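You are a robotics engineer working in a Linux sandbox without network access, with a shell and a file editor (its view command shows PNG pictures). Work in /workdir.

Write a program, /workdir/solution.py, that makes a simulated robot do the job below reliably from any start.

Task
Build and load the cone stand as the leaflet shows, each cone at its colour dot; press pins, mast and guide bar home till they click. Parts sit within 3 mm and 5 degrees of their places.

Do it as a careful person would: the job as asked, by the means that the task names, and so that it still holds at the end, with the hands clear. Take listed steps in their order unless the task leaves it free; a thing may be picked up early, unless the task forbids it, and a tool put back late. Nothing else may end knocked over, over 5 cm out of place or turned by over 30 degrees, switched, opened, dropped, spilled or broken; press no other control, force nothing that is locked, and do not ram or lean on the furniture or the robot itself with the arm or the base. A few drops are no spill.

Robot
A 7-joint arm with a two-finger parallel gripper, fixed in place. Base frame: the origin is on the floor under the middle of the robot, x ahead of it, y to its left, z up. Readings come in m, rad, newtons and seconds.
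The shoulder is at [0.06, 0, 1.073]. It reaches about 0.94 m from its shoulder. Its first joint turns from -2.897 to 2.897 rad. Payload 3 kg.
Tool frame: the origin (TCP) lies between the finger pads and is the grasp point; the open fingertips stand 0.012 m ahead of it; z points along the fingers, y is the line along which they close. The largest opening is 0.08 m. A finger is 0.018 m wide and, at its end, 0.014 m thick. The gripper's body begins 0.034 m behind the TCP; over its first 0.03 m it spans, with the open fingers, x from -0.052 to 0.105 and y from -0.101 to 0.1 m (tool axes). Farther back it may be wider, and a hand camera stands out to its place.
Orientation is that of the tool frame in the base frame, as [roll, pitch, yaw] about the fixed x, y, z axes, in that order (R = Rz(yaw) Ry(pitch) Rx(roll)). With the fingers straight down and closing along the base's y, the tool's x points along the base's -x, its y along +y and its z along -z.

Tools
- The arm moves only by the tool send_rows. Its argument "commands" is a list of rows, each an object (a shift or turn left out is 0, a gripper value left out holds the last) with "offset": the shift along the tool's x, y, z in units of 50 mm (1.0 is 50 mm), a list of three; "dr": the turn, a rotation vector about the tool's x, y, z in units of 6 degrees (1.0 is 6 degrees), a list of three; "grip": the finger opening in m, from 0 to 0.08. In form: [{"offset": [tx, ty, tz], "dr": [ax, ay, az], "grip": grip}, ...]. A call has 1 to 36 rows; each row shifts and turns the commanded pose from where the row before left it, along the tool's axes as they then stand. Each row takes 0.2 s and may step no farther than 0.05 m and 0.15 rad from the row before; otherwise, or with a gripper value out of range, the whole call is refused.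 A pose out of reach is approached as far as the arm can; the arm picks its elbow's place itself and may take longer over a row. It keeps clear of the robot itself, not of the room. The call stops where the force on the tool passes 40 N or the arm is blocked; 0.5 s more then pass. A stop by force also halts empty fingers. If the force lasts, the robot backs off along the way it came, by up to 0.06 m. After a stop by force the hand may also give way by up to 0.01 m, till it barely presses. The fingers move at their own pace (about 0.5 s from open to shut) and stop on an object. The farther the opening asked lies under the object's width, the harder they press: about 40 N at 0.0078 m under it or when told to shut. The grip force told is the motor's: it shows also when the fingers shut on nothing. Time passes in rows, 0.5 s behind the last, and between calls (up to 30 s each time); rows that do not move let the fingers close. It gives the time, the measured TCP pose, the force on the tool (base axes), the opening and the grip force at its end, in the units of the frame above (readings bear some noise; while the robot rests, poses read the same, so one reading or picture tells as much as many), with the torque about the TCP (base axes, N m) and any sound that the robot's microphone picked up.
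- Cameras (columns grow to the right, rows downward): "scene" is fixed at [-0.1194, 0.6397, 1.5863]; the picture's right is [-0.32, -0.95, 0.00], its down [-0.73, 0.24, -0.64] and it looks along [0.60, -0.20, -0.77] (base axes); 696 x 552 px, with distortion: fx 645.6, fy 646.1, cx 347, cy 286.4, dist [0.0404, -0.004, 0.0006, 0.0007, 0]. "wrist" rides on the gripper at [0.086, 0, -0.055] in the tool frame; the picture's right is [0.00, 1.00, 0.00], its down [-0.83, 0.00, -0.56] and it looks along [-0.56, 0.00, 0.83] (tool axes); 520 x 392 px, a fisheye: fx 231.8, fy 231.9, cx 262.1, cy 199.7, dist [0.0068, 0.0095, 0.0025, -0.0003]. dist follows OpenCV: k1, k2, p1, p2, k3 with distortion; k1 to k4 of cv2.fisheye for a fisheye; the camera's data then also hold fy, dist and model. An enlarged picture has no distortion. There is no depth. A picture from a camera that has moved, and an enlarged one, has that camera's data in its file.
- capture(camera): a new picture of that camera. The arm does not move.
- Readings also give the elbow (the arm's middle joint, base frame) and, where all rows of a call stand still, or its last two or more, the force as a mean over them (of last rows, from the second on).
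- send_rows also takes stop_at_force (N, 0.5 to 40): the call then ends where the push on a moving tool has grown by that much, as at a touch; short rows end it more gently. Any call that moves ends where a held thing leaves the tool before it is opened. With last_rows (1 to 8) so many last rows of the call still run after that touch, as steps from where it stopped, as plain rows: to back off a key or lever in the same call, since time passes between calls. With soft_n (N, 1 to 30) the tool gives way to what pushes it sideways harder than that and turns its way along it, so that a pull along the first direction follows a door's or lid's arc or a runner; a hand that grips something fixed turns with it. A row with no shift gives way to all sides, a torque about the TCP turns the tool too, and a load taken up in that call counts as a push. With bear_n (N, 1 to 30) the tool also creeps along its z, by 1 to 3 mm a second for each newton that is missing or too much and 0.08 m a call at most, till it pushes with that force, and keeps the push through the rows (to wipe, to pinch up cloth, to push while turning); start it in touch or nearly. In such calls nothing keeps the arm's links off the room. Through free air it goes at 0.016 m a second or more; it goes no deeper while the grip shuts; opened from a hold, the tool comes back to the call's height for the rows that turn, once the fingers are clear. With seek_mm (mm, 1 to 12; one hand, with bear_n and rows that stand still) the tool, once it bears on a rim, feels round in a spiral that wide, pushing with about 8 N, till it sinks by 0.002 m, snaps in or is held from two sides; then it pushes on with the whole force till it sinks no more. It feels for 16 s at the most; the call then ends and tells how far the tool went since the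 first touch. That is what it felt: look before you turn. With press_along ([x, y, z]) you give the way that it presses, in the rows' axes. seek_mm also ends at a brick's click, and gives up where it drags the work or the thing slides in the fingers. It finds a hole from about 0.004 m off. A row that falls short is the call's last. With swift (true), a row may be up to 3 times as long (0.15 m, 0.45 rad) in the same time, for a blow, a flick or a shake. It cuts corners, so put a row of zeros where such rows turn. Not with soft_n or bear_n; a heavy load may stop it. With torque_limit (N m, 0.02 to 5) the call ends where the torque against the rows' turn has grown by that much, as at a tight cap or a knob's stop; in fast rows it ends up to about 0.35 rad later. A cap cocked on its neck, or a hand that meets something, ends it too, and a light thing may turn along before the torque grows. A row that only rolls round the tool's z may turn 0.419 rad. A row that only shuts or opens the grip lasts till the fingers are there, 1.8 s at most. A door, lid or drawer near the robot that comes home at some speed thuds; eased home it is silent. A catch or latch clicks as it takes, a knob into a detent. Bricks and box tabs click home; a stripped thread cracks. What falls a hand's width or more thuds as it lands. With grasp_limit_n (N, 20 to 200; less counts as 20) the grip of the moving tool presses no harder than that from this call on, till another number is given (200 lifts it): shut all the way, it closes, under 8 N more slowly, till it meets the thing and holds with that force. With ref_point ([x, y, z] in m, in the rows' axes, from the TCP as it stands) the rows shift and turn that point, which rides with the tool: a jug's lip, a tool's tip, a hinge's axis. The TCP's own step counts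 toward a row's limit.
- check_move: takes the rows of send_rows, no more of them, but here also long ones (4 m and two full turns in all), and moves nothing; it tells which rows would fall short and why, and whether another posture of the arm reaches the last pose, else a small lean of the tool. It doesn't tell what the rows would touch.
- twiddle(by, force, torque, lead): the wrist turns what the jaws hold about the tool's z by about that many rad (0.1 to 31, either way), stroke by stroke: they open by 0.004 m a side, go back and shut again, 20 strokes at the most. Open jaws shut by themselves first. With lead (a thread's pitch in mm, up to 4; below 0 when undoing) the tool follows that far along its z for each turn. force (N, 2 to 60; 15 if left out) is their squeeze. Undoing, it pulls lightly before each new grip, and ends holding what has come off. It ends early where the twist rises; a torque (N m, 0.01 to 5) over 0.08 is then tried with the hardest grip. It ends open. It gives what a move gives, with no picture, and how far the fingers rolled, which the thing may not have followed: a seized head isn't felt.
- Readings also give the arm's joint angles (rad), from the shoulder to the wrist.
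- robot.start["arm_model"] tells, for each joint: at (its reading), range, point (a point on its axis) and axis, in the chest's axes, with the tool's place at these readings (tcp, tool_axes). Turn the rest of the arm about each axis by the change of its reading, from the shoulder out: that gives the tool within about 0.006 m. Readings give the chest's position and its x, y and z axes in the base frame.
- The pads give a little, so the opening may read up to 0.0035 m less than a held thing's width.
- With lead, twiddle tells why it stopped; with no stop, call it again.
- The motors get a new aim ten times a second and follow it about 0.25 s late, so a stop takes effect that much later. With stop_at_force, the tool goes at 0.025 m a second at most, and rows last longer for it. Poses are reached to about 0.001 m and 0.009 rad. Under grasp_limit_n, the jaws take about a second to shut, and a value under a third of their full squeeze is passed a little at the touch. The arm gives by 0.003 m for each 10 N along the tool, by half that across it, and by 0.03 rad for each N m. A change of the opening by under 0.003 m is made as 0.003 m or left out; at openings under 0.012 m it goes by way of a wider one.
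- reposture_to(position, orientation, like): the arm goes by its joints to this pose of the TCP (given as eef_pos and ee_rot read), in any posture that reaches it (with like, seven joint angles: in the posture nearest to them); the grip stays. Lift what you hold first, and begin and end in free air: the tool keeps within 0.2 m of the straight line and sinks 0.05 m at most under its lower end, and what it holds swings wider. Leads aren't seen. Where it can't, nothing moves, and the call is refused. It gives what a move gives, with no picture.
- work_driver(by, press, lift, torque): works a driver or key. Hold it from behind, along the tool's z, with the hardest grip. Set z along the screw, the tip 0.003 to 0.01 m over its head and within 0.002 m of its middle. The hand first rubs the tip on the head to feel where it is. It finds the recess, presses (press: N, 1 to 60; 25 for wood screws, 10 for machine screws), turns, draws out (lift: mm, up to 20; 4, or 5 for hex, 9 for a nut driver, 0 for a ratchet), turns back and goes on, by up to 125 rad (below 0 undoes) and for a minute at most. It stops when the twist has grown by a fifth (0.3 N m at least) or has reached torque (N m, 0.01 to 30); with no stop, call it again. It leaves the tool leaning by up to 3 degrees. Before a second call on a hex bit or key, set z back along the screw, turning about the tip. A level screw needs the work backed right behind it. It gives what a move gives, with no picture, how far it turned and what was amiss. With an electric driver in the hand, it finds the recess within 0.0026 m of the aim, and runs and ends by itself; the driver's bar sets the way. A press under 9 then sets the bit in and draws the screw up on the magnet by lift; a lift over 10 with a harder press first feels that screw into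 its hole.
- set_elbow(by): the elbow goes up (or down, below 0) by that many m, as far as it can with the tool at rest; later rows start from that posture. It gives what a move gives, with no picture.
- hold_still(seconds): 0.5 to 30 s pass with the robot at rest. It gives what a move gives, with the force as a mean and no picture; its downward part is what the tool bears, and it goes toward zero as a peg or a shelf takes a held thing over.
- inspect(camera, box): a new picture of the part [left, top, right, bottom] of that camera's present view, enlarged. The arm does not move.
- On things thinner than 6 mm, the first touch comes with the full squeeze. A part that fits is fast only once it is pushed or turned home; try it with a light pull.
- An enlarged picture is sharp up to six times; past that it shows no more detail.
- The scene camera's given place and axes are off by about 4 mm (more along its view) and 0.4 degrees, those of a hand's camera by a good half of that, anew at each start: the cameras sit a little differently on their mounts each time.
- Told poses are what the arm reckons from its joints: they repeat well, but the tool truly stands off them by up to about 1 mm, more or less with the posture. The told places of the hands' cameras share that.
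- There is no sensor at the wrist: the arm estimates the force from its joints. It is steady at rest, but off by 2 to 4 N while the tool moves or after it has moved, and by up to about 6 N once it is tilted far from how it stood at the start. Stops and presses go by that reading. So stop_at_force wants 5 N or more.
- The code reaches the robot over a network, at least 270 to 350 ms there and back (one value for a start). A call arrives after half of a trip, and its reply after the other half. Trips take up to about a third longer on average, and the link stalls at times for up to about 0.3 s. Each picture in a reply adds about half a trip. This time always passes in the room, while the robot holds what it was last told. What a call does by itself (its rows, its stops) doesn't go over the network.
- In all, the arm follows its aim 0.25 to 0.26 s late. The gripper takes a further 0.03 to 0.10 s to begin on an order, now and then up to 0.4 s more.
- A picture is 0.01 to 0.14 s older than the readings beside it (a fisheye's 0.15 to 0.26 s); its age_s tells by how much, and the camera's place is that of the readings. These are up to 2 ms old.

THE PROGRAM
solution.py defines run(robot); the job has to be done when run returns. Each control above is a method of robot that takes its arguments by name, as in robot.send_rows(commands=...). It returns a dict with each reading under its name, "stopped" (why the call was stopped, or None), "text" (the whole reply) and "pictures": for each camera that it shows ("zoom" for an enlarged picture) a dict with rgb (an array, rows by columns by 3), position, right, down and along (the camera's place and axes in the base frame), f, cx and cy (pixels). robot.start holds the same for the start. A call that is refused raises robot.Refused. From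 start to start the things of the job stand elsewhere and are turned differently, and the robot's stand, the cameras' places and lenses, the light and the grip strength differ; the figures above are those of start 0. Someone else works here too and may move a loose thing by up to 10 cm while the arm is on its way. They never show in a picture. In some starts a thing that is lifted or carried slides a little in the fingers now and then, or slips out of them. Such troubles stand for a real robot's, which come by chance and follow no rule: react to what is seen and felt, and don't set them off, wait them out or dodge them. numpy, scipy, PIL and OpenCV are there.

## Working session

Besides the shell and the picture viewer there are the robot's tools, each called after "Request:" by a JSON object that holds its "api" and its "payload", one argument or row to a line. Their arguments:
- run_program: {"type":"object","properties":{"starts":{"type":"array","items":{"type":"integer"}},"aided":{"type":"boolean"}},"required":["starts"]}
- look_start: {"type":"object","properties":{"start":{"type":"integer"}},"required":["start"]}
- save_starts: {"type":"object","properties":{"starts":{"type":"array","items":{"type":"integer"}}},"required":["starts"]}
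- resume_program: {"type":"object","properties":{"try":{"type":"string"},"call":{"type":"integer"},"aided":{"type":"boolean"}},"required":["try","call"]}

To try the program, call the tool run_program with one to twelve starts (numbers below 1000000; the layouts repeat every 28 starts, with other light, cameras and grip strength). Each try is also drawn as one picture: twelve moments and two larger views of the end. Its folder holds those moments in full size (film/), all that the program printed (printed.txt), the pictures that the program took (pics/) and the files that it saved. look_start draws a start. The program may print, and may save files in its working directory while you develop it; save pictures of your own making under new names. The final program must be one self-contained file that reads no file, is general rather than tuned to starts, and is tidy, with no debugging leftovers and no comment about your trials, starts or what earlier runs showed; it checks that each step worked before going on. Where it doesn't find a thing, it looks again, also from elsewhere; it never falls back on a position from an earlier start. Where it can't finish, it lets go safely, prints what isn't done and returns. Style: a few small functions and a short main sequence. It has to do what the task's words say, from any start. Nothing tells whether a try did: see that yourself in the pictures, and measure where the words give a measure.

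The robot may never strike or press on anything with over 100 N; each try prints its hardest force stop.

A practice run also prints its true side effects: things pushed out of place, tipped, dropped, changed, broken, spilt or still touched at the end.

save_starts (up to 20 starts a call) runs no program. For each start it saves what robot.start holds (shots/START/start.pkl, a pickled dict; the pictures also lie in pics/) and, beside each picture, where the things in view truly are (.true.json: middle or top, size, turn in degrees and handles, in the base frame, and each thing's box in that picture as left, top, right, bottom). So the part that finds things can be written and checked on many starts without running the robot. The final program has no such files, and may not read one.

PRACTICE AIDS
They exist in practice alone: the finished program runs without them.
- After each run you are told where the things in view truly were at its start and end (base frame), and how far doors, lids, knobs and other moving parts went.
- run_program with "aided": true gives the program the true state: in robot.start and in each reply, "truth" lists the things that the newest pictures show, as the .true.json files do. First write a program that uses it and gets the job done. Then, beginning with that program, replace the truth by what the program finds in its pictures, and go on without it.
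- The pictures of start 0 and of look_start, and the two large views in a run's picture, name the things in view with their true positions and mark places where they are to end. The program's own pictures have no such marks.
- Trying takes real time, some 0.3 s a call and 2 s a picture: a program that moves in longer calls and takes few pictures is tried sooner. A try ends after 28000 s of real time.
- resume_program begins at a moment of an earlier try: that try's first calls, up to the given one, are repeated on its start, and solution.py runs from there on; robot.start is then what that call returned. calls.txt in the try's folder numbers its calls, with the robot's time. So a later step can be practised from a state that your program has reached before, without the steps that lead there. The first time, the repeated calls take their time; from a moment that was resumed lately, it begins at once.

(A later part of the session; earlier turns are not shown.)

```bash
cd /workdir; cat src/30_camera* src/40_fit* src/50_arm*
```

```text
# ---------------------------------------------------------------- pictures

class View:
    """A picture and its camera, corrected by `mount` (a shift and a turn in the camera's axes)."""

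    def __init__(self, data, mount=np.zeros(6)):
        u, _, v = np.linalg.svd(np.stack([data["right"], data["down"], data["along"]], 1))
        self.told = Pose(data["position"], u @ v)
        self.pose = self.told.nudged(mount)
        self.f = np.array([data["f"], data.get("fy", data["f"])])
        self.centre = np.array([data["cx"], data["cy"]])
        self.model, self.dist = data.get("model"), data.get("dist")
        self.rgb, self.blurs = data["rgb"], {}
        self.hidden = np.zeros(self.rgb.shape[:2], np.uint8)
        if self.model == "fisheye":
            rows, columns = np.indices(self.hidden.shape)
            self.hidden[np.hypot(columns - data["cx"], rows - data["cy"]) > 1.08 * data["f"]] = 1

    def pixels(self, points):
        q = self.pose.inv(points)
        if self.model == "fisheye":
            r = np.maximum(np.hypot(q[..., 0], q[..., 1]), 1e-9)
            t = np.arctan2(r, q[..., 2])
            flat = q[..., :2] * (t * np.polyval([*self.dist[::-1], 1], t * t) / r)[..., None]
        else:
            flat = q[..., :2] / np.maximum(q[..., 2:], 1e-3)
            if self.model:
                flat = flat * (1 + self.dist[0] * (flat ** 2).sum(-1, keepdims=True))
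        return flat * self.f + self.centre

    def on_level(self, pixels, height):
        """The points at a height that the pixels show (not for the fisheye)."""
        flat = (pixels - self.centre) / self.f
        if self.model:
            flat = flat / (1 + self.dist[0] * (flat ** 2).sum(-1, keepdims=True))
        rays = np.c_[flat, np.ones(len(flat))] @ self.pose.R.T
        return self.pose.p + rays * (height - self.pose.p[2]) / np.minimum(rays[:, 2:], -1e-3)

    def hide(self, points):
        """Leave out what the hull of these points covers."""
        points = points[self.pose.inv(points)[:, 2] > 0.005]
        if len(points):
            hull = cv2.convexHull(np.clip(self.pixels(points), -30000, 30000).astype("i4"))
            cv2.fillConvexPoly(self.hidden, hull, 1)

    def shows(self, pixels):
        height, width = self.hidden.shape
        x, y = np.moveaxis(np.round(pixels).astype(int), -1, 0)
        inside = (x > 1) & (y > 1) & (x < width - 2) & (y < height - 2)
        return inside & (self.hidden[np.clip(y, 0, height - 1), np.clip(x, 0, width - 1)] == 0)

    def blurred(self, sigma):
        level = max(-1, round(2 * np.log2(sigma)))
        if level not in self.blurs:
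            self.blurs[level] = cv2.GaussianBlur(self.rgb.astype("f4"), (0, 0), 2 ** (level / 2))
        return self.blurs[level]


def sample(image, pixels):
    """The image's values at a table of pixels."""
    return cv2.remap(image, pixels.astype("f4"), None, cv2.INTER_LINEAR, borderMode=cv2.BORDER_REPLICATE)


# ---------------------------------------------------------------- fitting outlines to pictures

STEPS = np.arange(-12, 13)


def outline(shape, pose, view):
    """The edge points that a camera sees, and their outward normals across the line of sight."""
    sight = pose.inv(view.pose.p) - shape.at
    a, b = (shape.face_a * sight).sum(1) > 0, (shape.face_b * sight).sum(1) > 0
    keep = np.flatnonzero(((a != b) & shape.convex) | (a & b & shape.sharp))
    for box in shape.bulk:
        walls = (box[:, None] - shape.at[keep]) / sight[keep]
        keep = keep[np.maximum(walls.min(0).max(1), 0) > walls.max(0).min(1)]
    keep = keep[view.shows(view.pixels(pose(shape.at[keep])))]
    normal = unit(np.cross(shape.along[keep], sight[keep]))
    normal *= np.where(((shape.face_a[keep] + shape.face_b[keep]) * normal).sum(1) < 0, -1, 1)[:, None]
    return pose(shape.at[keep]), normal @ pose.R.T


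def edge_strength(view, points, normals, step):
    """Edges met across each outline point: their offsets (in steps) and strengths (0 to 1)."""
    at = view.pixels(points)
    across = view.pixels(points + normals * step) - at
    image = view.blurred(0.6 * np.median(np.linalg.norm(across, axis=1)))
    line = at[:, None] + across[:, None] * np.arange(STEPS[0] - 2, STEPS[-1] + 3)[:, None]
    aside = across[:, None, ::-1] * (1.5, -1.5)
    left, right = sample(image, line + aside), sample(image, line - aside)
    seen = (left + right + sample(image, line)) / 3
    level = np.sqrt(np.median(seen.mean(2), axis=1)[:, None] / 128 + 0.1)
    change = np.linalg.norm(seen[:, 2:] - seen[:, :-2], axis=2) / level
    slant = np.linalg.norm(left - right, axis=2)[:, 1:-1] / level
    before, here, after = change[:, :-2], change[:, 1:-1], change[:, 2:]
    offset = STEPS + np.clip((after - before) / (2 * np.maximum(2 * here - before - after, 1e-6)), -0.5, 0.5)
    clear = np.maximum(here - slant[:, 1:-1], 0) ** 2
    return offset, clear / (clear + 12 ** 2) * (here >= before) * (here > after)


def best_step(slopes, offsets, strengths, so_far, wide):
    """The step of the pose that brings most outline points onto edges, and how well each then lies on one."""
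    table = np.pad(np.minimum(ndimage.gaussian_filter1d(strengths, 1, axis=1, mode="constant"), 0.4), ((0, 0), (1, 1)))

    def best(tries):
        index = np.clip(np.round(tries @ slopes.T) - STEPS[0] + 1, 0, len(STEPS) + 1).astype(int)
        return tries[(table[np.arange(len(table)), index].mean(1) - 0.002 * ((so_far + tries) ** 2).sum(1)).argmax()]

    def near(width):
        return strengths * np.exp(-0.5 * ((offsets - (slopes @ step)[:, None]) / width) ** 2)

    step, random = np.zeros(6), np.random.default_rng(0)
    for scale in np.array([1, 0.5, 0.25])[:3 * wide] * min(1, 9 / np.abs(slopes).sum(1).mean()):
        step = best(np.r_[[step], step + random.normal(size=(400, 6)) * scale])
    for way in np.linalg.eigh(slopes.T @ slopes)[1].T[::-1]:
        step = best(step + np.linspace(-8, 8, 17)[:, None] * way / max(np.abs(slopes @ way).max(), 5))
    for width in (2, 1.5, 1.5, 1, 1, 1):
        pull = near(width)
        weight = pull.sum(1) / (pull.sum(1) + 0.3) / (4 * width ** 2)
        aim = (pull * offsets).sum(1) / (pull.sum(1) + 1e-9)
        step = np.linalg.solve((slopes.T * weight) @ slopes + np.eye(6), slopes.T @ (weight * aim) - so_far)
    return step, near(2).max(1)


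def descend(shape, guess, views, frame, spread, finest):
    """Step from coarse edges to fine ones; the pose reached, and the share of the outline that lies on an edge."""
    local, total = frame.inv @ guess, np.zeros(6)
    sway = np.linalg.norm(np.cross(local(shape.at)[::7, None], np.diag(spread[3:])), axis=2).max()
    pitch = max(np.linalg.norm(spread[:3]) + sway, 4 * finest) / 6
    for stage, pitch in enumerate([pitch, *np.geomspace(pitch, finest, 2 + int(np.log2(max(pitch / finest, 1))))]):
        now, found = frame.nudged(total * spread), []
        for view in views:
            at, normal = outline(shape, now @ local, view)
            if len(at):
                slopes = np.c_[normal @ now.R, np.cross(at - now.p, normal) @ now.R] * spread / pitch
                found.append((slopes, *edge_strength(view, at, normal, pitch)))
        if sum(len(one[0]) for one in found) < 20:
            return guess, 0.0
        step, on_edge = best_step(*map(np.concatenate, zip(*found)), total, stage < 2)
        total = total + step
    return frame.nudged(total * spread) @ local, float(on_edge.sum() / (len(on_edge) + 30))


def fit(shape, guess, views, frame, shifts, turns, finest=0.15 * MM, tries=0):
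    """The pose that lays the outline on the pictures' edges, and how well it does.

    The guess may be off by about `shifts` (mm) along and `turns` (degrees) round the axes of `frame`.
    Further tries set out from near the guess and from near the best pose so far.
    """
    spread, random = np.r_[np.multiply(shifts, MM), np.multiply(turns, DEG)], np.random.default_rng(0)
    best = descend(shape, guess, views, frame, spread, finest)
    for number in range(tries):
        start = frame.nudged(random.normal(size=6) * spread * 0.7 * (number > 0)) @ frame.inv @ (guess, best[0])[number % 2]
        best = fittest([best, descend(shape, start, views, frame, 0.4 * spread, finest)])
    return best


def refit(part, views, shifts, turns, finest=0.15 * MM, tries=0):
    """The part where the pictures show it, and how well it fits.  It may be off across and up, in lean and in yaw."""
    kind, shape = part.kind, part.kind.shape
    frame = Pose(part.middle, turn(Z * np.arctan2(part.along[1], part.along[0])))
    if part.planted:
        frame.p, shape = part.pose(Z * kind.sunk / 2), edges_of(shape, shape.at[:, 2] > kind.sunk)
    turns = (turns[0] * (4 if kind is BAR else 1), turns[0], 0 if kind.round and part.upright else turns[1])
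    pose, quality = fit(shape, part.pose, views, frame, (shifts[0], *shifts), turns, finest, tries)
    return Part(kind, pose), quality


def fittest(fits):
    return max(fits, key=lambda one: one[1])


def end_for_end(part, views):
    """A pin has to go in by its blunt end, and only the outlines of its ends tell which that is."""
    def quality(pin):
        return sum(fit(end, pin.pose, views, pin.pose, (0.4, 0.4, 1), (0, 0, 0), 0.1 * MM, 3)[1] for end in PIN_ENDS)

    return part.flipped if part.kind is PIN and quality(part.flipped) > quality(part) + 0.03 else part


# ---------------------------------------------------------------- the arm

LENS = Pose((0.086, 0, -0.055), np.c_[Y, turn(Y * -34.2 * DEG) @ -X, turn(Y * -34.2 * DEG) @ Z])
PALM = block((-21, 21), (-102, 102), (-100, -34), 6)
HAND = np.r_[PALM, block((-32, 32), (-102, 102), (-100, -60), 8), block((-52, -31), (-18, 18), (-85, -47), 6),
             block((75, 107), (-14, 14), (-80, -47), 6), block((30, 80), (-6, 6), (-100, -66), 6),
             block((-46, 46), (-65, 90), (-160, -100), 10), block((-48, 48), (-48, 48), (-270, -160), 12)]
FINGER = np.r_[block((-9.5, 9.5), (0, 14), (-8, 12), 4), block((-10.5, 10.5), (0, 26), (-36, -8), 4)]
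BALL = unit(block((-1, 1), (-1, 1), (-1, 1), 0.3))


def fingers(opening):
    return [(FINGER + Y * opening / 2) * (1, side, 1) for side in (1, -1)]


def facing(yaw, tilt=0.0):
    """Tool axes with the fingers down, the camera looking toward `yaw` and the tips swung that way by `tilt`."""
    return turn(Z * yaw) @ turn(Y * (np.pi - tilt))


def yaw_of(R):
    return np.arctan2(-R[0, 1], R[1, 1])


def wrapped(a):
    return (a + np.pi) % (2 * np.pi) - np.pi


class Joints:
    """The arm's joints: they tell in advance which poses it reaches, and where its wrist then is."""

    def __init__(self, start):
        model = start["arm_model"]
        chest = Pose(start["chest position"], np.transpose(start["chest axes"]))
        self.at, (self.low, self.high) = np.array(model["at"]), np.transpose(model["range"]) + [[0.1], [-0.1]]
        self.low[3] = 0.75  # the elbow keeps a little bend
        self.points, self.axes = chest(model["point"]), np.array(model["axis"]) @ chest.R.T
        self.tool = chest @ Pose(model["tcp"], np.transpose(model["tool_axes"]))

    def bearing(self, pose):
        return np.arctan2(*(pose.p - self.points[0])[1::-1])

    def twist(self, pose):
        """Roughly the last joint's angle at a pose."""
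        middle = (self.low[6] + self.high[6]) / 2
        return middle + wrapped(self.bearing(pose) - yaw_of(pose.R) - middle)

    def forward(self, q):
        R, p, points, axes = np.tile(np.eye(3), (len(q), 1, 1)), np.zeros((len(q), 3)), [], []
        for j in range(7):
            axes.append(R @ self.axes[j])
            points.append(R @ self.points[j] + p)
            step = Rotation.from_rotvec(axes[j] * (q[:, j:j + 1] - self.at[j])).as_matrix()
            R, p = step @ R, np.einsum("nij,nj->ni", step, p - points[j]) + points[j]
        return R @ self.tool.p + p, R @ self.tool.R, np.stack(points, 1), np.stack(axes, 1)

    def solve(self, poses, q=None):
        """For each pose: whether it is reached, the joint angles, and points on the wrist."""
        goal_p, goal_R = np.array([pose.p for pose in poses]), np.array([pose.R for pose in poses])
        if q is None:
            q = np.array([(self.bearing(pose), 0.3, 0, 1.8, 0, 1.0, self.twist(pose)) for pose in poses])
        for _ in range(20):
            p, R, points, axes = self.forward(q)
            miss = np.c_[goal_p - p, 0.3 * Rotation.from_matrix(goal_R @ R.swapaxes(1, 2)).as_rotvec()]
            J = np.concatenate([np.cross(axes, p[:, None] - points), 0.3 * axes], 2)
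            step = (J @ np.linalg.solve(J.swapaxes(1, 2) @ J + 2e-4 * np.eye(6), miss[..., None]))[..., 0]
            q = np.clip(q + step / np.maximum(np.abs(step).max(1, keepdims=True) / 0.4, 1), self.low, self.high)
        wrist = [points[:, 5, None] + axes[:, 5, None] * side + 0.055 * BALL for side in (-0.06, 0, 0.06)]
        return np.linalg.norm(miss, axis=1) < 1.5 * MM, q, np.concatenate(wrist, 1)

    def allow(self, path):
        """Whether each pose of a path is reached, if need be from the posture at the pose before."""
        reached, q, _ = self.solve(path)
        return reached.all() or (reached | self.solve(path, np.r_[q[:1], q[:-1]])[0]).all()

    def effort(self, q):
        """What speaks against postures: joints near their ends, a swung elbow, a straight or twisted wrist."""
        cramp = np.maximum(0.35 - np.minimum(q - self.low, self.high - q), 0).sum(1)
        wound = (q[:, 6] < self.low[6] + 0.25) | (q[:, 6] > self.high[6] - 0.25)
        return 2 * cramp + 2 * wound + q[:, 2] ** 2 + 2 * np.maximum(0.2 - q[:, 5], 0) + 0.05 * q[:, 6] ** 2

    def line(self, a, b, step=0.04):
        """Poses that ease from a to b in a straight line, turning the way that the last joint allows."""
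        spin = wrapped(self.bearing(b) - self.bearing(a)) - self.twist(b) + self.twist(a)
        lean = Rotation.from_matrix(a.R.T @ turn(-Z * spin) @ b.R).as_rotvec()
        rows = max(np.linalg.norm(b.p - a.p), 0.3 * (abs(spin) + np.linalg.norm(lean))) / step
        pace = np.ones(max(int(np.ceil(rows)), 1) + (rows > 1.5))
        if len(pace) > 2:
            pace[[0, -1]] = 0.5
        return [Pose(a.p + (b.p - a.p) * t, turn(Z * spin * t) @ a.R @ turn(lean * t))
                for t in np.cumsum(pace) / pace.sum()]


def as_rows(path):
    steps = [a.inv @ b for a, b in zip(path, path[1:])]
    return [{"offset": (s.p / 0.05).tolist(), "dr": (Rotation.from_matrix(s.R).as_rotvec() / (6 * DEG)).tolist()}
            for s in steps]


class Arm:
    """Moves the tool and takes pictures.  `pose` is where the tool was last sent, as the wrist camera tells it."""

    def __init__(self, robot):
        self.robot, self.reading, self.joints = robot, robot.start, Joints(robot.start)
        self.fisheye, self.mount = View(robot.start["pictures"]["wrist"]), np.zeros(6)
        self.offset, self.clicked = Pose((0, 0, 0)), False
        self.centre = np.zeros(3)  # where pictures show the middle between the fingers, in the tool's frame
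        self.pose = self.measured

    @property
    def reckoned(self):
        return Pose(self.reading["eef_pos"], Rotation.from_euler("xyz", self.reading["ee_rot"]).as_matrix())

    @property
    def measured(self):
        return self.offset @ self.reckoned

    @property
    def opening(self):
        return self.reading["gripper_width"]

    def follow(self, path, grip=None, **options):
        """Run through the poses; False if something stopped the tool on the way."""
        for first in range(0, len(path), 36):
            part = path[first:first + 36]
            rows = as_rows([self.pose, *part])
            if grip is not None:
                rows[0]["grip"] = float(grip)
            self.reading = self.robot.send_rows(commands=rows, **options)
            self.clicked |= "snap" in str(self.reading.get("heard"))
            if self.reading["stopped"] or any("out of reach" in key for key in self.reading):
                self.pose = self.measured
                return False
            self.pose = part[-1]
        return True

    def go(self, *stops, **options):
        """Move in straight lines from stop to stop, and come to rest at each."""
        legs = zip((self.pose, *stops), stops)
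        return self.follow([pose for a, b in legs for pose in [*self.joints.line(a, b), b]], **options)

    def ease(self, *stops, **options):
        """Like `go`, but making up for how far the tool now stands off."""
        self.pose = self.measured
        return self.go(*stops, **options)

    def settle(self, pose):
        """Go to a pose as exactly as can be."""
        self.go(pose)
        for _ in range(3):
            if np.linalg.norm((self.measured.p - pose.p)[:2]) > 0.35 * MM:
                self.ease(pose)

    def feel(self, way, reach):
        """Bear lightly on a rim and feel round for the hole."""
        self.follow([self.pose] * 2, bear_n=9, seek_mm=reach, press_along=(way @ self.pose.R).tolist())
        self.pose = self.measured

    @property
    def askew(self):
        """Whether the elbow has wandered to one side."""
        return abs(self.reading["joint angles"][2]) > 0.7

    def straighten(self):
        like = self.joints.solve([self.pose])[1][0].tolist()
        with suppress(self.robot.Refused):
            self.reading = self.robot.reposture_to(position=self.reading["eef_pos"], orientation=self.reading["ee_rot"], like=like)
            self.pose = self.measured

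    def grip(self, opening):
        if not self.follow([self.pose] * 4, grip=opening, grasp_limit_n=200):
            self.follow([self.pose] * 3, grip=opening)

    def holds(self, kind):
        """Whether the fingers press on something that wide.  On felt the force flickers, so it is read again."""
        for _ in range(2):
            if self.reading["gripper_force"] < 0.7:
                self.reading = self.robot.hold_still(seconds=0.5)
        return self.opening > kind.width / 2 and self.reading["gripper_force"] >= 0.7

    def looks(self, part):
        """An enlarged picture of a part, and of a long part a second one of what lies near its foot."""
        skin = part.skin
        reach = np.linalg.norm(skin - part.pose.p, axis=1)
        return [self.look(points) for points in [skin, skin[reach < 0.055]][:1 + (reach.max() > 0.125)]]

    def look(self, points=None):
        """A wrist picture, enlarged round the points if some are given and in view."""
        low = high = [0, 0]
        if points is not None:
            self.fisheye.pose = (self.pose @ LENS).nudged(self.mount)
            pixels, size = self.fisheye.pixels(points), self.fisheye.hidden.shape[::-1]
            low, high = np.clip([pixels.min(0) - 12, pixels.max(0) + 12], 0, size).astype(int).tolist()
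        if min(np.subtract(high, low)) < 10:
            view = View(self.robot.capture(camera="wrist")["pictures"]["wrist"], self.mount)
        else:
            view = View(self.robot.inspect(camera="wrist", box=low + high)["pictures"]["zoom"], self.mount)
        self.pose = view.told @ LENS.inv
        self.offset = self.pose @ self.reckoned.inv
        for body in [PALM, *fingers(self.opening)]:
            view.hide(self.pose(body))
        return view
```

```bash
cd /workdir; cat src/60_base* src/70_survey* src/80_plan*
```

```text
# ---------------------------------------------------------------- finding the base

MARKS = np.r_[HOLES, DOTS]
BASE_HEIGHT = 0.77  # roughly; the spacing of the marks tells it exactly


def spots(view, size):
    """Pixels of the round spots, about `size` pixels wide, that stand out from a plain ground."""
    ground = cv2.medianBlur(view.rgb, 2 * int(1.5 * size) + 1)
    depth = 1 - (view.blurred(0.7) / (ground + 1.0)).min(-1)
    labels, found = ndimage.label(depth > 0.22)[0], [np.zeros((0, 2))]
    for number, box in enumerate(ndimage.find_objects(labels), 1):
        spot = labels[box] == number
        if 0.1 < spot.sum() / size ** 2 < 3 and spot.mean() > 0.55:
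            weight = np.clip(depth[box] / np.percentile(depth[box][spot], 40) - 0.2, 0, 0.6)
            y, x = ndimage.center_of_mass(weight * ndimage.binary_dilation(spot))
            found.append([(x + box[1].start, y + box[0].start)])
    return np.concatenate(found)


def find_marks(view, height):
    """The base's rough pose from one picture and the pixels of its marks (nan where not seen), or None."""
    middle = view.on_level(np.array([view.rgb.shape[1::-1]]) / 2, height)
    pixels = spots(view, min(9 * MM * view.f[0] / view.pose.inv(middle)[0, 2], 40))
    places = view.on_level(pixels, height)
    colours = sample(view.blurred(0.7), pixels[None])[0].max(1) if len(pixels) else []
    best, most = None, 6
    for a, b in itertools.permutations(places, 2):
        scale = np.linalg.norm(b - a) / np.linalg.norm(HOLES[3] - HOLES[0])
        if abs(scale - 1) < 0.08:
            base = Pose((a + b) / 2, np.c_[unit(b - a), np.cross(Z, unit(b - a)), Z])
            local = base.inv(places) / scale
            base.p = view.pose.p + (base.p - view.pose.p) / scale
            misses, index = cKDTree(local).query(MARKS)
            seen, on_base = misses < 4 * MM, (np.abs(local[:, :2]) < (0.145, 0.038)).all(1).sum()
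            worth = 1.5 * seen.sum() - 0.5 * on_base
            if worth >= most and colours[index[:4]].mean() < colours[index[4:]].mean():
                best, most = (base, np.where(seen[:, None], pixels[index], np.nan)), worth
    return best


def base_guesses(arm):
    """Rough poses of the base: from the scene camera, then from both cameras as the arm swings over the table."""
    start, views = arm.pose, [View(arm.robot.start["pictures"]["scene"])]
    for bearing in (20, 50, 80, -10, -40, None):
        yield from (found[0] for found in (find_marks(view, BASE_HEIGHT) for view in views) if found)
        if bearing is not None:
            arm.go(Pose((0, 0, 0), turn(Z * bearing * DEG)) @ Pose(start.p + 0.05 * X, facing(0)))
            views = [View(arm.robot.capture(camera="scene")["pictures"]["scene"]),
                     arm.look(arm.pose(grid((-0.2, 0.05), (-0.2, 0.2), [0.25])))]


def measure_base(guess, sightings):
    """The base's pose and how the camera sits on its mount, from the marks seen from several sides."""
    def base_at(x):
        return guess.nudged(np.r_[x[6:9], 0, 0, x[9]])

    def misses(x):
        marks, errors = base_at(x)(MARKS), []
        for view, pixels in sightings:
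            view.pose = view.told.nudged(x[:6])
            errors.append((view.pixels(marks) - pixels) / view.f * view.pose.inv(marks)[:, 2:])
        return np.r_[np.nan_to_num(np.ravel(errors)) / MM, x[:6] / 0.02]

    x = least_squares(misses, np.zeros(10), loss="soft_l1", f_scale=0.3, x_scale=MM).x
    return base_at(x), x[:6], np.percentile(np.abs(misses(x)), 90) * MM


# ---------------------------------------------------------------- finding things on the table

def tints(view, base):
    """A picture's colours in the terms of COLOURS."""
    logs = np.log(view.blurred(0.7) + 8)
    board = view.pixels(base(grid(np.arange(-0.38, 0.38, 0.01), np.arange(-0.14, 0.16, 0.01), [BOARD])))
    logs -= np.median(sample(logs, board[None])[0, view.shows(board)], axis=0)
    return logs @ np.array([[1, -1, 0], [0, -1, 1], [1 / 3, 1 / 3, 1 / 3]], "f4").T


def novelty(now, before):
    """How surely each pixel has changed between the tints of two pictures from one place."""
    around = np.ones((3, 3))
    change = np.maximum(np.maximum(now - cv2.dilate(before, around), cv2.erode(before, around) - now), 0)
    return cv2.GaussianBlur(np.minimum(np.linalg.norm(change * np.float32([12, 12, 6]), axis=-1), 1), (0, 0), 0.8)


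def streaks(tint):
    """How clearly and which way a picture is streaked at each pixel: a vector at twice the angle of the slope."""
    y, x = np.gradient(tint[..., 2])
    across, diagonal, total = (cv2.GaussianBlur(one, (0, 0), 1.5) for one in (x * x - y * y, 2 * x * y, x * x + y * y))
    return np.dstack([across, diagonal]) / (total[..., None] + 0.05 ** 2)


class Volume:
    """The space over the table, and how each cell of it looks in pictures from several sides."""
    CELL, CORNER, SIZE = 5 * MM, np.array([-0.56, -0.24, TABLE]), (240, 130, 28)

    def __init__(self, base, views, before=()):
        self.base, self.views, self.tints = base, views, [tints(view, base) for view in views]
        self.changes = [novelty(now, then) for now, then in zip(self.tints, before)]
        self.cells = self.CORNER + self.CELL * np.moveaxis(np.indices(self.SIZE), 0, -1)
        points = base(self.cells.reshape(self.SIZE[0], -1, 3))
        self.pixels = [view.pixels(points).astype("f4") for view in views]
        self.weights = np.float32([view.shows(pixels) * 0.3 / np.linalg.norm(points - view.pose.p, axis=-1)
                                   for view, pixels in zip(views, self.pixels)]).reshape(-1, *self.SIZE)

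    def votes(self, images):
        return np.reshape([sample(*pair) for pair in zip(images, self.pixels)], self.weights.shape) * (self.weights > 0)

    def poll(self, images, doubt=0.3):
        return (self.votes(images) * self.weights).sum(0) / (doubt + self.weights.sum(0))

    def likeness(self, colour):
        middle, tolerance = np.float32(COLOURS[colour])
        return [np.exp(-0.7 * np.square(np.square((tint - middle) / tolerance)).sum(-1)) for tint in self.tints]

    def search(self, like, inside, outside, rests, least):
        """Poses, best first, that put the points `inside` on high values of `like` and those `outside` on low ones."""
        like = np.pad(np.moveaxis(like, 2, 0), ((0, 0), (60, 60), (60, 60)), "edge")

        def mean_at(points):
            index = np.round((points - Z * TABLE) / self.CELL).astype(int) + (60, 60, 0)
            return sum(like[np.clip(k, 0, len(like) - 1), i:i + self.SIZE[0], j:j + self.SIZE[1]]
                       for i, j, k in index) / len(index)

        worth = np.array([mean_at(rest(inside)) - mean_at(rest(outside)) for rest in rests])
        best = worth.max(0)
        peaks = np.argwhere((best == ndimage.maximum_filter(best, 9)) & (best > least))
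        return [self.base @ rests[worth[:, i, j].argmax()].shifted(self.cells[i, j, 0] * (1, 1, 0))
                for i, j in sorted(peaks, key=lambda peak: -best[tuple(peak)])]

    def guesses(self, kind, count, levels=(BOARD, TABLE)):
        """Where parts of a kind seem to stand or lie, going by their colour."""
        like, yaws = self.poll(self.likeness(kind.colour)), [turn(Z * a * DEG) for a in range(0, 360, 10)]
        if kind is BAR:
            along, top = np.arange(-0.125, 0.126, 0.01), [0.025]
            inside = grid(along, [0], top)
            outside = np.r_[grid(along, (-0.015, 0.015), top), grid([-0.14, 0.14] * 8, [0], top)]
            ways = [[Pose(Z * z, turn(Z * a * DEG)) for z in levels for a in range(0, 180, 4)]]
            like, count = like * (np.abs(self.cells[..., :2]) > (0.17, 0.055)).any(-1), 1
        else:
            some = np.random.default_rng(0).choice(len(kind.shape.at), 80)
            at, outward = kind.shape.at[some], unit(kind.shape.face_a + kind.shape.face_b)[some]
            inside, outside = at - 3 * MM * outward, at + 10 * MM * outward
            lying = [Pose(Z * (z + kind.width / 2), R @ turn(X * np.pi / 2)) @ Pose(-Z * kind.length / 2)
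                     for z in levels for R in yaws]
            ways = [[Pose(Z * z) for z in levels], lying][:1 if kind is PAD else 2]
        return [Part(kind, pose) for rests in ways for pose in self.search(like, inside, outside, rests, 0.12)[:count]]

    def newness(self, part):
        """How much the pictures have changed where they show a part."""
        return np.mean([sample(change, view.pixels(part.skin[None, ::5])) for change, view in zip(self.changes, self.views)])

    def rods(self, kind, count):
        """Where thin parts of a kind seem to lie at any angle, going by the streaks that are new."""
        images = [streaks(tint) * (change * (view.hidden == 0))[..., None]
                  for tint, change, view in zip(self.tints, self.changes, self.views)]
        length, random = np.ptp(kind.shape.skin @ kind.long_way), np.random.default_rng(0)

        def worth(middles, ways):
            line, total = middles[:, None] + ways[:, None] * np.linspace(-0.5, 0.5, 13)[:, None] * length, 0
            for view, image in zip(self.views, images):
                pixels = view.pixels(line)
                x, y = np.moveaxis(unit(np.diff(pixels, axis=1)), -1, 0)
                seen = sample(image, (pixels[:, 1:] + pixels[:, :-1]) / 2)
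                total += seen[..., 0] * (y * y - x * x) - seen[..., 1] * 2 * x * y
            return np.sqrt(np.maximum(total, 0) / len(images)).mean(1)

        odds = self.poll([np.linalg.norm(image, axis=-1) for image in images], 1).astype(float).ravel() ** 4 + 1e-12
        middles = self.base(random.choice(self.cells.reshape(-1, 3), 10000, p=odds / odds.sum()))
        ways = unit(random.normal(size=middles.shape))
        for scale in np.geomspace(10, 1, 40) * MM:
            across, along, sway = random.normal(size=(3, 2, *ways.shape)) * scale
            middles = np.concatenate([middles, *(middles + across / 2 + ways * along[..., :1] * 2)])
            ways = np.concatenate([ways, *unit(ways + sway * 2 / length)])
            order = np.argsort(-worth(middles, ways))
            best = order[np.sort(np.unique(np.round(middles[order] / 0.012), axis=0, return_index=True)[1])[:500]]
            middles, ways = middles[best], ways[best]
        own = Pose(Z * kind.length / 2, heading(kind.long_way)).inv
        return apart([Part(kind, Pose(middle, heading(way)) @ own) for middle, way in zip(middles, ways)])[:count]

    def cones_by_dots(self):
        """The kinds of cone in the order of the coloured dots."""
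        white = np.array(COLOURS["white"][0])
        seen = np.median([sample(tint, view.pixels(self.base(DOTS))[None])[0] for view, tint in zip(self.views, self.tints)], 0)
        return max(itertools.permutations(CONES), key=lambda order: (
            unit((seen - white)[:, :2]) * unit(([COLOURS[kind.colour][0] for kind in order] - white)[:, :2])).sum())

    def furniture(self):
        """Points on top of the leaflet and the basket, which are found by how they cover the table."""
        x, y = np.moveaxis(self.cells[..., 0, :2], -1, 0)
        covered = (1 - self.votes(self.likeness("table")).max(0)[..., 0]) * ((np.abs(x) > 0.395) | (y > 0.175)) * (y > 0)
        basket = covered * (self.poll(self.likeness("green"))[..., :16].max(2) > 0.4) > 0.5
        basket = ndimage.binary_opening(ndimage.binary_closing(basket, iterations=3), np.ones((12, 12)))
        tops = self.cells[basket, 0][:, None] + block((-4, 4), (-4, 4), (99, 100), 2)
        rests = [Pose(Z * TABLE, turn(Z * a * DEG)) for a in range(-30, 31, 2)]
        along = np.arange(-0.2, 0.21, 0.01)
        leaflet = self.search((covered * ~basket * (np.abs(x) < 0.4))[..., None], grid(along, (0.008, 0.03), [0]),
                              np.r_[grid(along, [-0.008], [0]), grid((-0.22, 0.22), (0.01, 0.02, 0.03, 0.04), [0])],
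                              rests, 0.25)
        sheet = block((-215, 215), (0, 305), (0, 1), 1.5) @ turn(X * 60 * DEG).T
        return np.concatenate([self.base(tops.reshape(-1, 3)), *(pose(sheet) for pose in leaflet[:1])])


def jolted(part, random):
    """Another pose in which a part would look much the same."""
    kind, size = part.kind, np.linalg.norm(part.skin - part.middle, axis=1).max()
    sway, slide = {HOLDER: (0.8, 6), BAR: (0.01, 18)}.get(kind, (9 * MM / size, 6))
    if not kind.round:
        part = part.moved(0, part.along * random.uniform(0, 2 * np.pi))
    elif random.random() < 0.5:
        part = part.flipped
    return part.moved((random.normal(size=3) * 3 + part.along * random.normal() * slide) * MM, random.normal(size=3) * sway)


def recognise(guess, views, sure):
    """The part that fits best near a guess, and how well.  The tries end once the fit is `sure`."""
    random, bar = np.random.default_rng(0), guess.kind is BAR
    best = refit(guess, views, (4, 4), (1 if bar else 5, 6), 0.4 * MM)
    for number in range(150 if bar and best[1] > 0.15 else 30):
        if best[1] >= sure:
            break
        other = jolted((guess, best[0], best[0])[number % 3], random)
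        best = fittest([best, refit(other, views, (4, 4), (2, 2) if bar else (10, 10), 0.4 * MM)])
    return best


def convincing(part, quality):
    return quality > (0.1 if part.kind is BAR else 0.13)


def find(homes, guesses, views, ground):
    """The parts that fit the wide pictures well near their homes or the guesses, best first."""
    found = [refit(home, views, (1.5, 0.3), (0.5, 1), 0.4 * MM) for home in homes]
    for guess in guesses:
        if not any(quality > 0.2 + 0.1 * (part.kind is HOLDER) and same_place(part, guess) for part, quality in found):
            found.append(recognise(guess, views, 0))
            if guess.kind is HOLDER and found[-1][1] > 0.1:
                found.append(recognise(found[-1][0], views, 0.33))
    return apart(levelled(part, ground.base) for part, quality in sorted(found, key=lambda one: -one[1])
                 if convincing(part, quality) and ground.lift(part.skin, 2 * MM) > -6 * MM)


def levelled(part, base):
    """A part that all but stands or lies on the base, the board, the table or a peg is taken to do so."""
    part = max(part.ends, key=lambda end: end.pose.axis[2])
    kind, axis = part.kind, part.pose.axis
    R = heading(axis) if kind.round else part.pose.R
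    rest = axis * (1, 1, 0) if kind.sunk else Z
    if angle(axis, rest) < 4 * DEG:
        R = swing(axis, rest) @ R
    part = Part(kind, Pose(part.middle, R) @ Pose(-Z * kind.length / 2))
    gaps = np.array([0, BOARD, TABLE, *PEGS[:kind is PAD, 2]]) - base.inv(part.skin)[:, 2].min()
    gap = min(gaps, key=abs)
    return Part(kind, part.pose.shifted(Z * gap)) if abs(gap) < 4 * MM and (part.lying or not kind.sunk) else part


def same_place(a, b):
    return a.kind is b.kind and np.linalg.norm(a.middle - b.middle) < 0.03


def apart(parts):
    """The parts, without those that are in the place of an earlier one."""
    kept = []
    for part in parts:
        if not any(same_place(part, other) for other in kept):
            kept.append(part)
    return kept


# ---------------------------------------------------------------- planning

class Relief:
    """The height of all that stands on the table."""
    CELL, CORNER, SIZE = 2 * MM, np.array([-0.7, -0.5]), np.array([700, 550])

    def __init__(self, base, points):
        self.base, self.top, self.widened = base, np.full(self.SIZE, TABLE, "f4"), {}
        self.add(points)

    def add(self, points):
        points = self.base.inv(points)
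        np.maximum.at(self.top, self.index(points), points[:, 2])

    def index(self, points):
        return tuple(np.clip((points[:, :2] - self.CORNER) / self.CELL, 0, self.SIZE - 1).astype(int).T)

    def lift(self, points, margin):
        """How far the points must be raised to be over all that comes within `margin` of them."""
        if margin not in self.widened:
            disc = cv2.getStructuringElement(cv2.MORPH_ELLIPSE, (2 * round(margin / self.CELL) + 1,) * 2)
            self.widened[margin] = cv2.dilate(self.top, disc)
        points = self.base.inv(points)
        return (self.widened[margin][self.index(points)] - points[:, 2]).max()


def hand(opening):
    """Points on the hand, with some room to spare ahead of its body."""
    return np.concatenate([HAND + 2 * MM * Z, *fingers(opening)])


Choice = namedtuple("Choice", "cost pose rise")
NO_CHOICE = Choice(np.inf, None, 0)


def best_pose(joints, relief, poses, body, give):
    """Of the tool poses, raised by at most `give` where need be, the one with most room and the easiest posture."""
    choices = []
    for pose in (pose for pose in poses if pose.axis[2] < -0.45):
        points = pose(body)
        rise = max(relief.lift(points, 4 * MM) + 2 * MM, 0)
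        if rise <= give:
            tight = sum(relief.lift(points, margin * MM) > rise - MM for margin in (6, 8, 10))
            choices.append(Choice(0.4 * tight + rise / (give + MM), pose.shifted(Z * rise), rise))
    if choices:
        reached, q, wrists = joints.solve([choice.pose.shifted(Z * up) for up in (0, 0.1) for choice in choices])
        effort = np.where(reached, joints.effort(q), np.inf).reshape(2, -1).max(0)
        choices = [choice._replace(cost=choice.cost + more) for choice, more, wrist in zip(choices, effort, wrists)
                   if more < np.inf and relief.lift(wrist, 10 * MM) < -10 * MM]
    return min(choices, key=lambda choice: choice.cost, default=NO_CHOICE)


def plan_release(joints, relief, load, seat, slack=0):
    """The tool pose at which to let go of the load, a part in the tool's frame, so that it ends on its seat."""
    poses = [seat.pose @ spin @ load.pose.inv for spin in load.kind.spins]
    give = 14 * MM if seat.lying else load.kind.slide
    return best_pose(joints, relief, poses, hand(load.kind.opening), give + slack)


def squared(load):
    """A part in the tool's frame as the closing fingers leave it: midway between them and square to them."""
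    axis, height = unit(load.pose.axis * (1, 0, 1)), load.pose.inv.p[2]
    squares = [Pose(load.pose(Z * height) * (1, 0, 1), np.c_[np.cross(Y, axis), Y, axis] @ turn(Z * spin * DEG))
               for spin in ([0] if load.kind.round else range(0, 360, 90))]
    return Part(load.kind, max(squares, key=lambda one: np.trace(one.R.T @ load.pose.R)) @ Pose(-Z * height))


Hold = namedtuple("Hold", "cost end tool give")


def holds(part, seat):
    """The ways to hold a part on its way to its seat, those first in which the hand stays straightest."""
    kind, tilts, ways = part.kind, np.r_[-150:151:10, -45, 45] * DEG, []
    for end, tilt, roll, (height, side) in itertools.product(part.ends, tilts, kind.rolls, kind.grips):
        first, last = (abs(abs(tilt) - angle(one.pose.axis, Z)) for one in (end, seat))
        if max(first, last) < 63 * DEG:
            cost = (first ** 2 + last ** 2) / (35 * DEG) ** 2 + abs(roll) / 8 + 2 * (height != kind.grips[0][0])
            tool = Pose(Z * height, turn(Z * side * DEG) @ facing(0, tilt) @ turn(X * roll * DEG))
            fingertip = 12 * MM * np.cos(first) + 9.5 * MM * np.sin(first)
            bite = 1.5 * MM if end.lying and (kind.thin or seat.lying) else 6 * MM
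            ways.append(Hold(cost, end, tool, fingertip - bite))
    return sorted(ways, key=lambda hold: hold.cost)


def plan_hold(joints, relief, hold):
    poses = [hold.end.pose @ spin @ hold.tool for spin in hold.end.kind.spins]
    return best_pose(joints, relief, poses, hand(hold.end.kind.opening), hold.give)


def plan_grasp(joints, relief, part, seat):
    """The tool pose at which to take a part so that it can be set on its seat."""
    best = NO_CHOICE
    for hold in holds(part, seat):
        if hold.cost >= best.cost:
            break
        grasp = plan_hold(joints, relief, hold)
        if hold.cost + grasp.cost < best.cost:
            release = plan_release(joints, relief, squared(Part(part.kind, grasp.pose.inv @ hold.end.pose)), seat)
            best = min(best, grasp._replace(cost=hold.cost + grasp.cost + release.cost), key=lambda one: one.cost)
    return best


def plan_push(joints, relief, part, shift):
    """The tool pose from which shut fingers can push a lying part by a shift.  They may all but brush a wall."""
    way, skin, tips = unit(shift), part.skin, np.concatenate(fingers(0))
    tail = skin[skin @ way < (skin @ way).min() + 3 * MM]
    tail = np.r_[tail[:, :2].mean(0), max(tail[:, 2].min(), skin[:, 2].max() - 35 * MM)]
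    body = np.r_[HAND, tips - 3.5 * MM * np.sign(tips) * (1, 1, 0)]
    for aside, (tilt, yaw) in itertools.product(np.array([0, 2, -2, 4, -4, 6, -6, 8, -8]) * MM,
                                                grid((0, 10, -10), range(0, 360, 90)) * DEG):
        R = facing(np.arctan2(way[1], way[0]) + yaw, tilt)
        front = tips[tips[:, 2] > 9 * MM - part.kind.width / 2] @ R.T
        pose = Pose(tail + np.cross(Z, way) * aside - way * ((front @ way).max() + 7 * MM) - Z * front[:, 2].min(), R)
        swept = np.concatenate(body + dotted(0 * shift, shift + way * 7 * MM, 6 * MM)[:, None] @ R)
        choice = best_pose(joints, relief, [pose], np.r_[body, swept], 3 * MM)
        if choice.pose:
            return choice.pose
    return None


def free_spots(relief, part, lying):
    """Places on the board, the roomiest and nearest first, where a part can be put down and taken up again."""
    kind, lean, axis = part.kind, turn(Y * part.kind.topples * DEG * lying), part.pose.axis
    R = lean @ turn(Z * np.pi / 2 * (lying and kind is BAR))
    if kind is MAST and part.lying:
        R = turn(-Z * np.arctan2(axis[1], axis[0])) @ part.pose.R
    rest = Pose((0, 0, 0), swing(R[:, 2], lean[:, 2]) @ R) @ Pose(-Z * kind.length / 2)
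    skin = rest(kind.shape.skin)
    floor = BOARD - skin[:, 2].min()
    places = sorted(grid(np.arange(-0.36, 0.37, 0.03), np.arange(-0.09, 0.14, 0.03), [floor]), key=np.linalg.norm)
    yaws = (0, 180, 270, 225, 315, 90) if lying else (0,) if kind.round else (0, 90, 45, 135)
    spots = [Pose(place, turn(Z * yaw * DEG)) for place, yaw in itertools.product(places, yaws)]
    for margin, tilt in ((30, 50), (12, 50), (12, 70), (12, 120)):
        height = kind.grips[0 if tilt < 90 else -1][0]
        tool = Pose(rest(Z * height) + Z * 14 * MM * lying, lean @ facing(0, tilt * DEG * lying))
        body = np.r_[skin, tool(hand(kind.opening))]
        for spot in list(spots):
            if (np.abs(spot(skin[::20])[:, :2]) < (0.39, 0.15)).all() and relief.lift(relief.base(spot(body)), margin * MM) < MM:
                spots.remove(spot)
                yield Part(kind, relief.base @ spot @ rest)


def route(joints, relief, start, goal, body, floor):
    """Stops on a way that goes straight up, across over all things and if it can over `floor`, and straight down."""
    hub = Pose(relief.base(-0.06 * Y))
    for floor, by_hub, first, last in itertools.product((floor, TABLE), (0, 1), (0, 1), (0, 1)):
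        out, home = ([end, Pose(end.p, facing(yaw_of(end.R)))][:1 + straighten] for end, straighten in ((start, first), (goal, last)))
        detour = [Pose(hub.p, turn(Z * (joints.bearing(hub) - joints.bearing(end))) @ end.R) for end in (out[-1], home[-1])]
        marks = out + detour * by_hub + home[::-1]
        level = [Pose(pose.p * (1, 1, 0), pose.R) for pose in marks]
        bodies = [pose(body) for a, b in zip(level, level[1:]) for pose in [a, *joints.line(a, b, 0.01)]]
        height = max(*(relief.lift(points, 14 * MM) + 12 * MM for points in bodies),
                     hub.p[2] + floor - min(points[:, 2].min() for points in bodies))
        stops = [*(pose.shifted(Z * max(height - pose.p[2], 0)) for pose in marks), goal]
        if joints.allow([pose for a, b in zip(stops, stops[1:]) for pose in joints.line(a, b)]):
            return stops
    raise Trouble("the arm has no clear way there")
```

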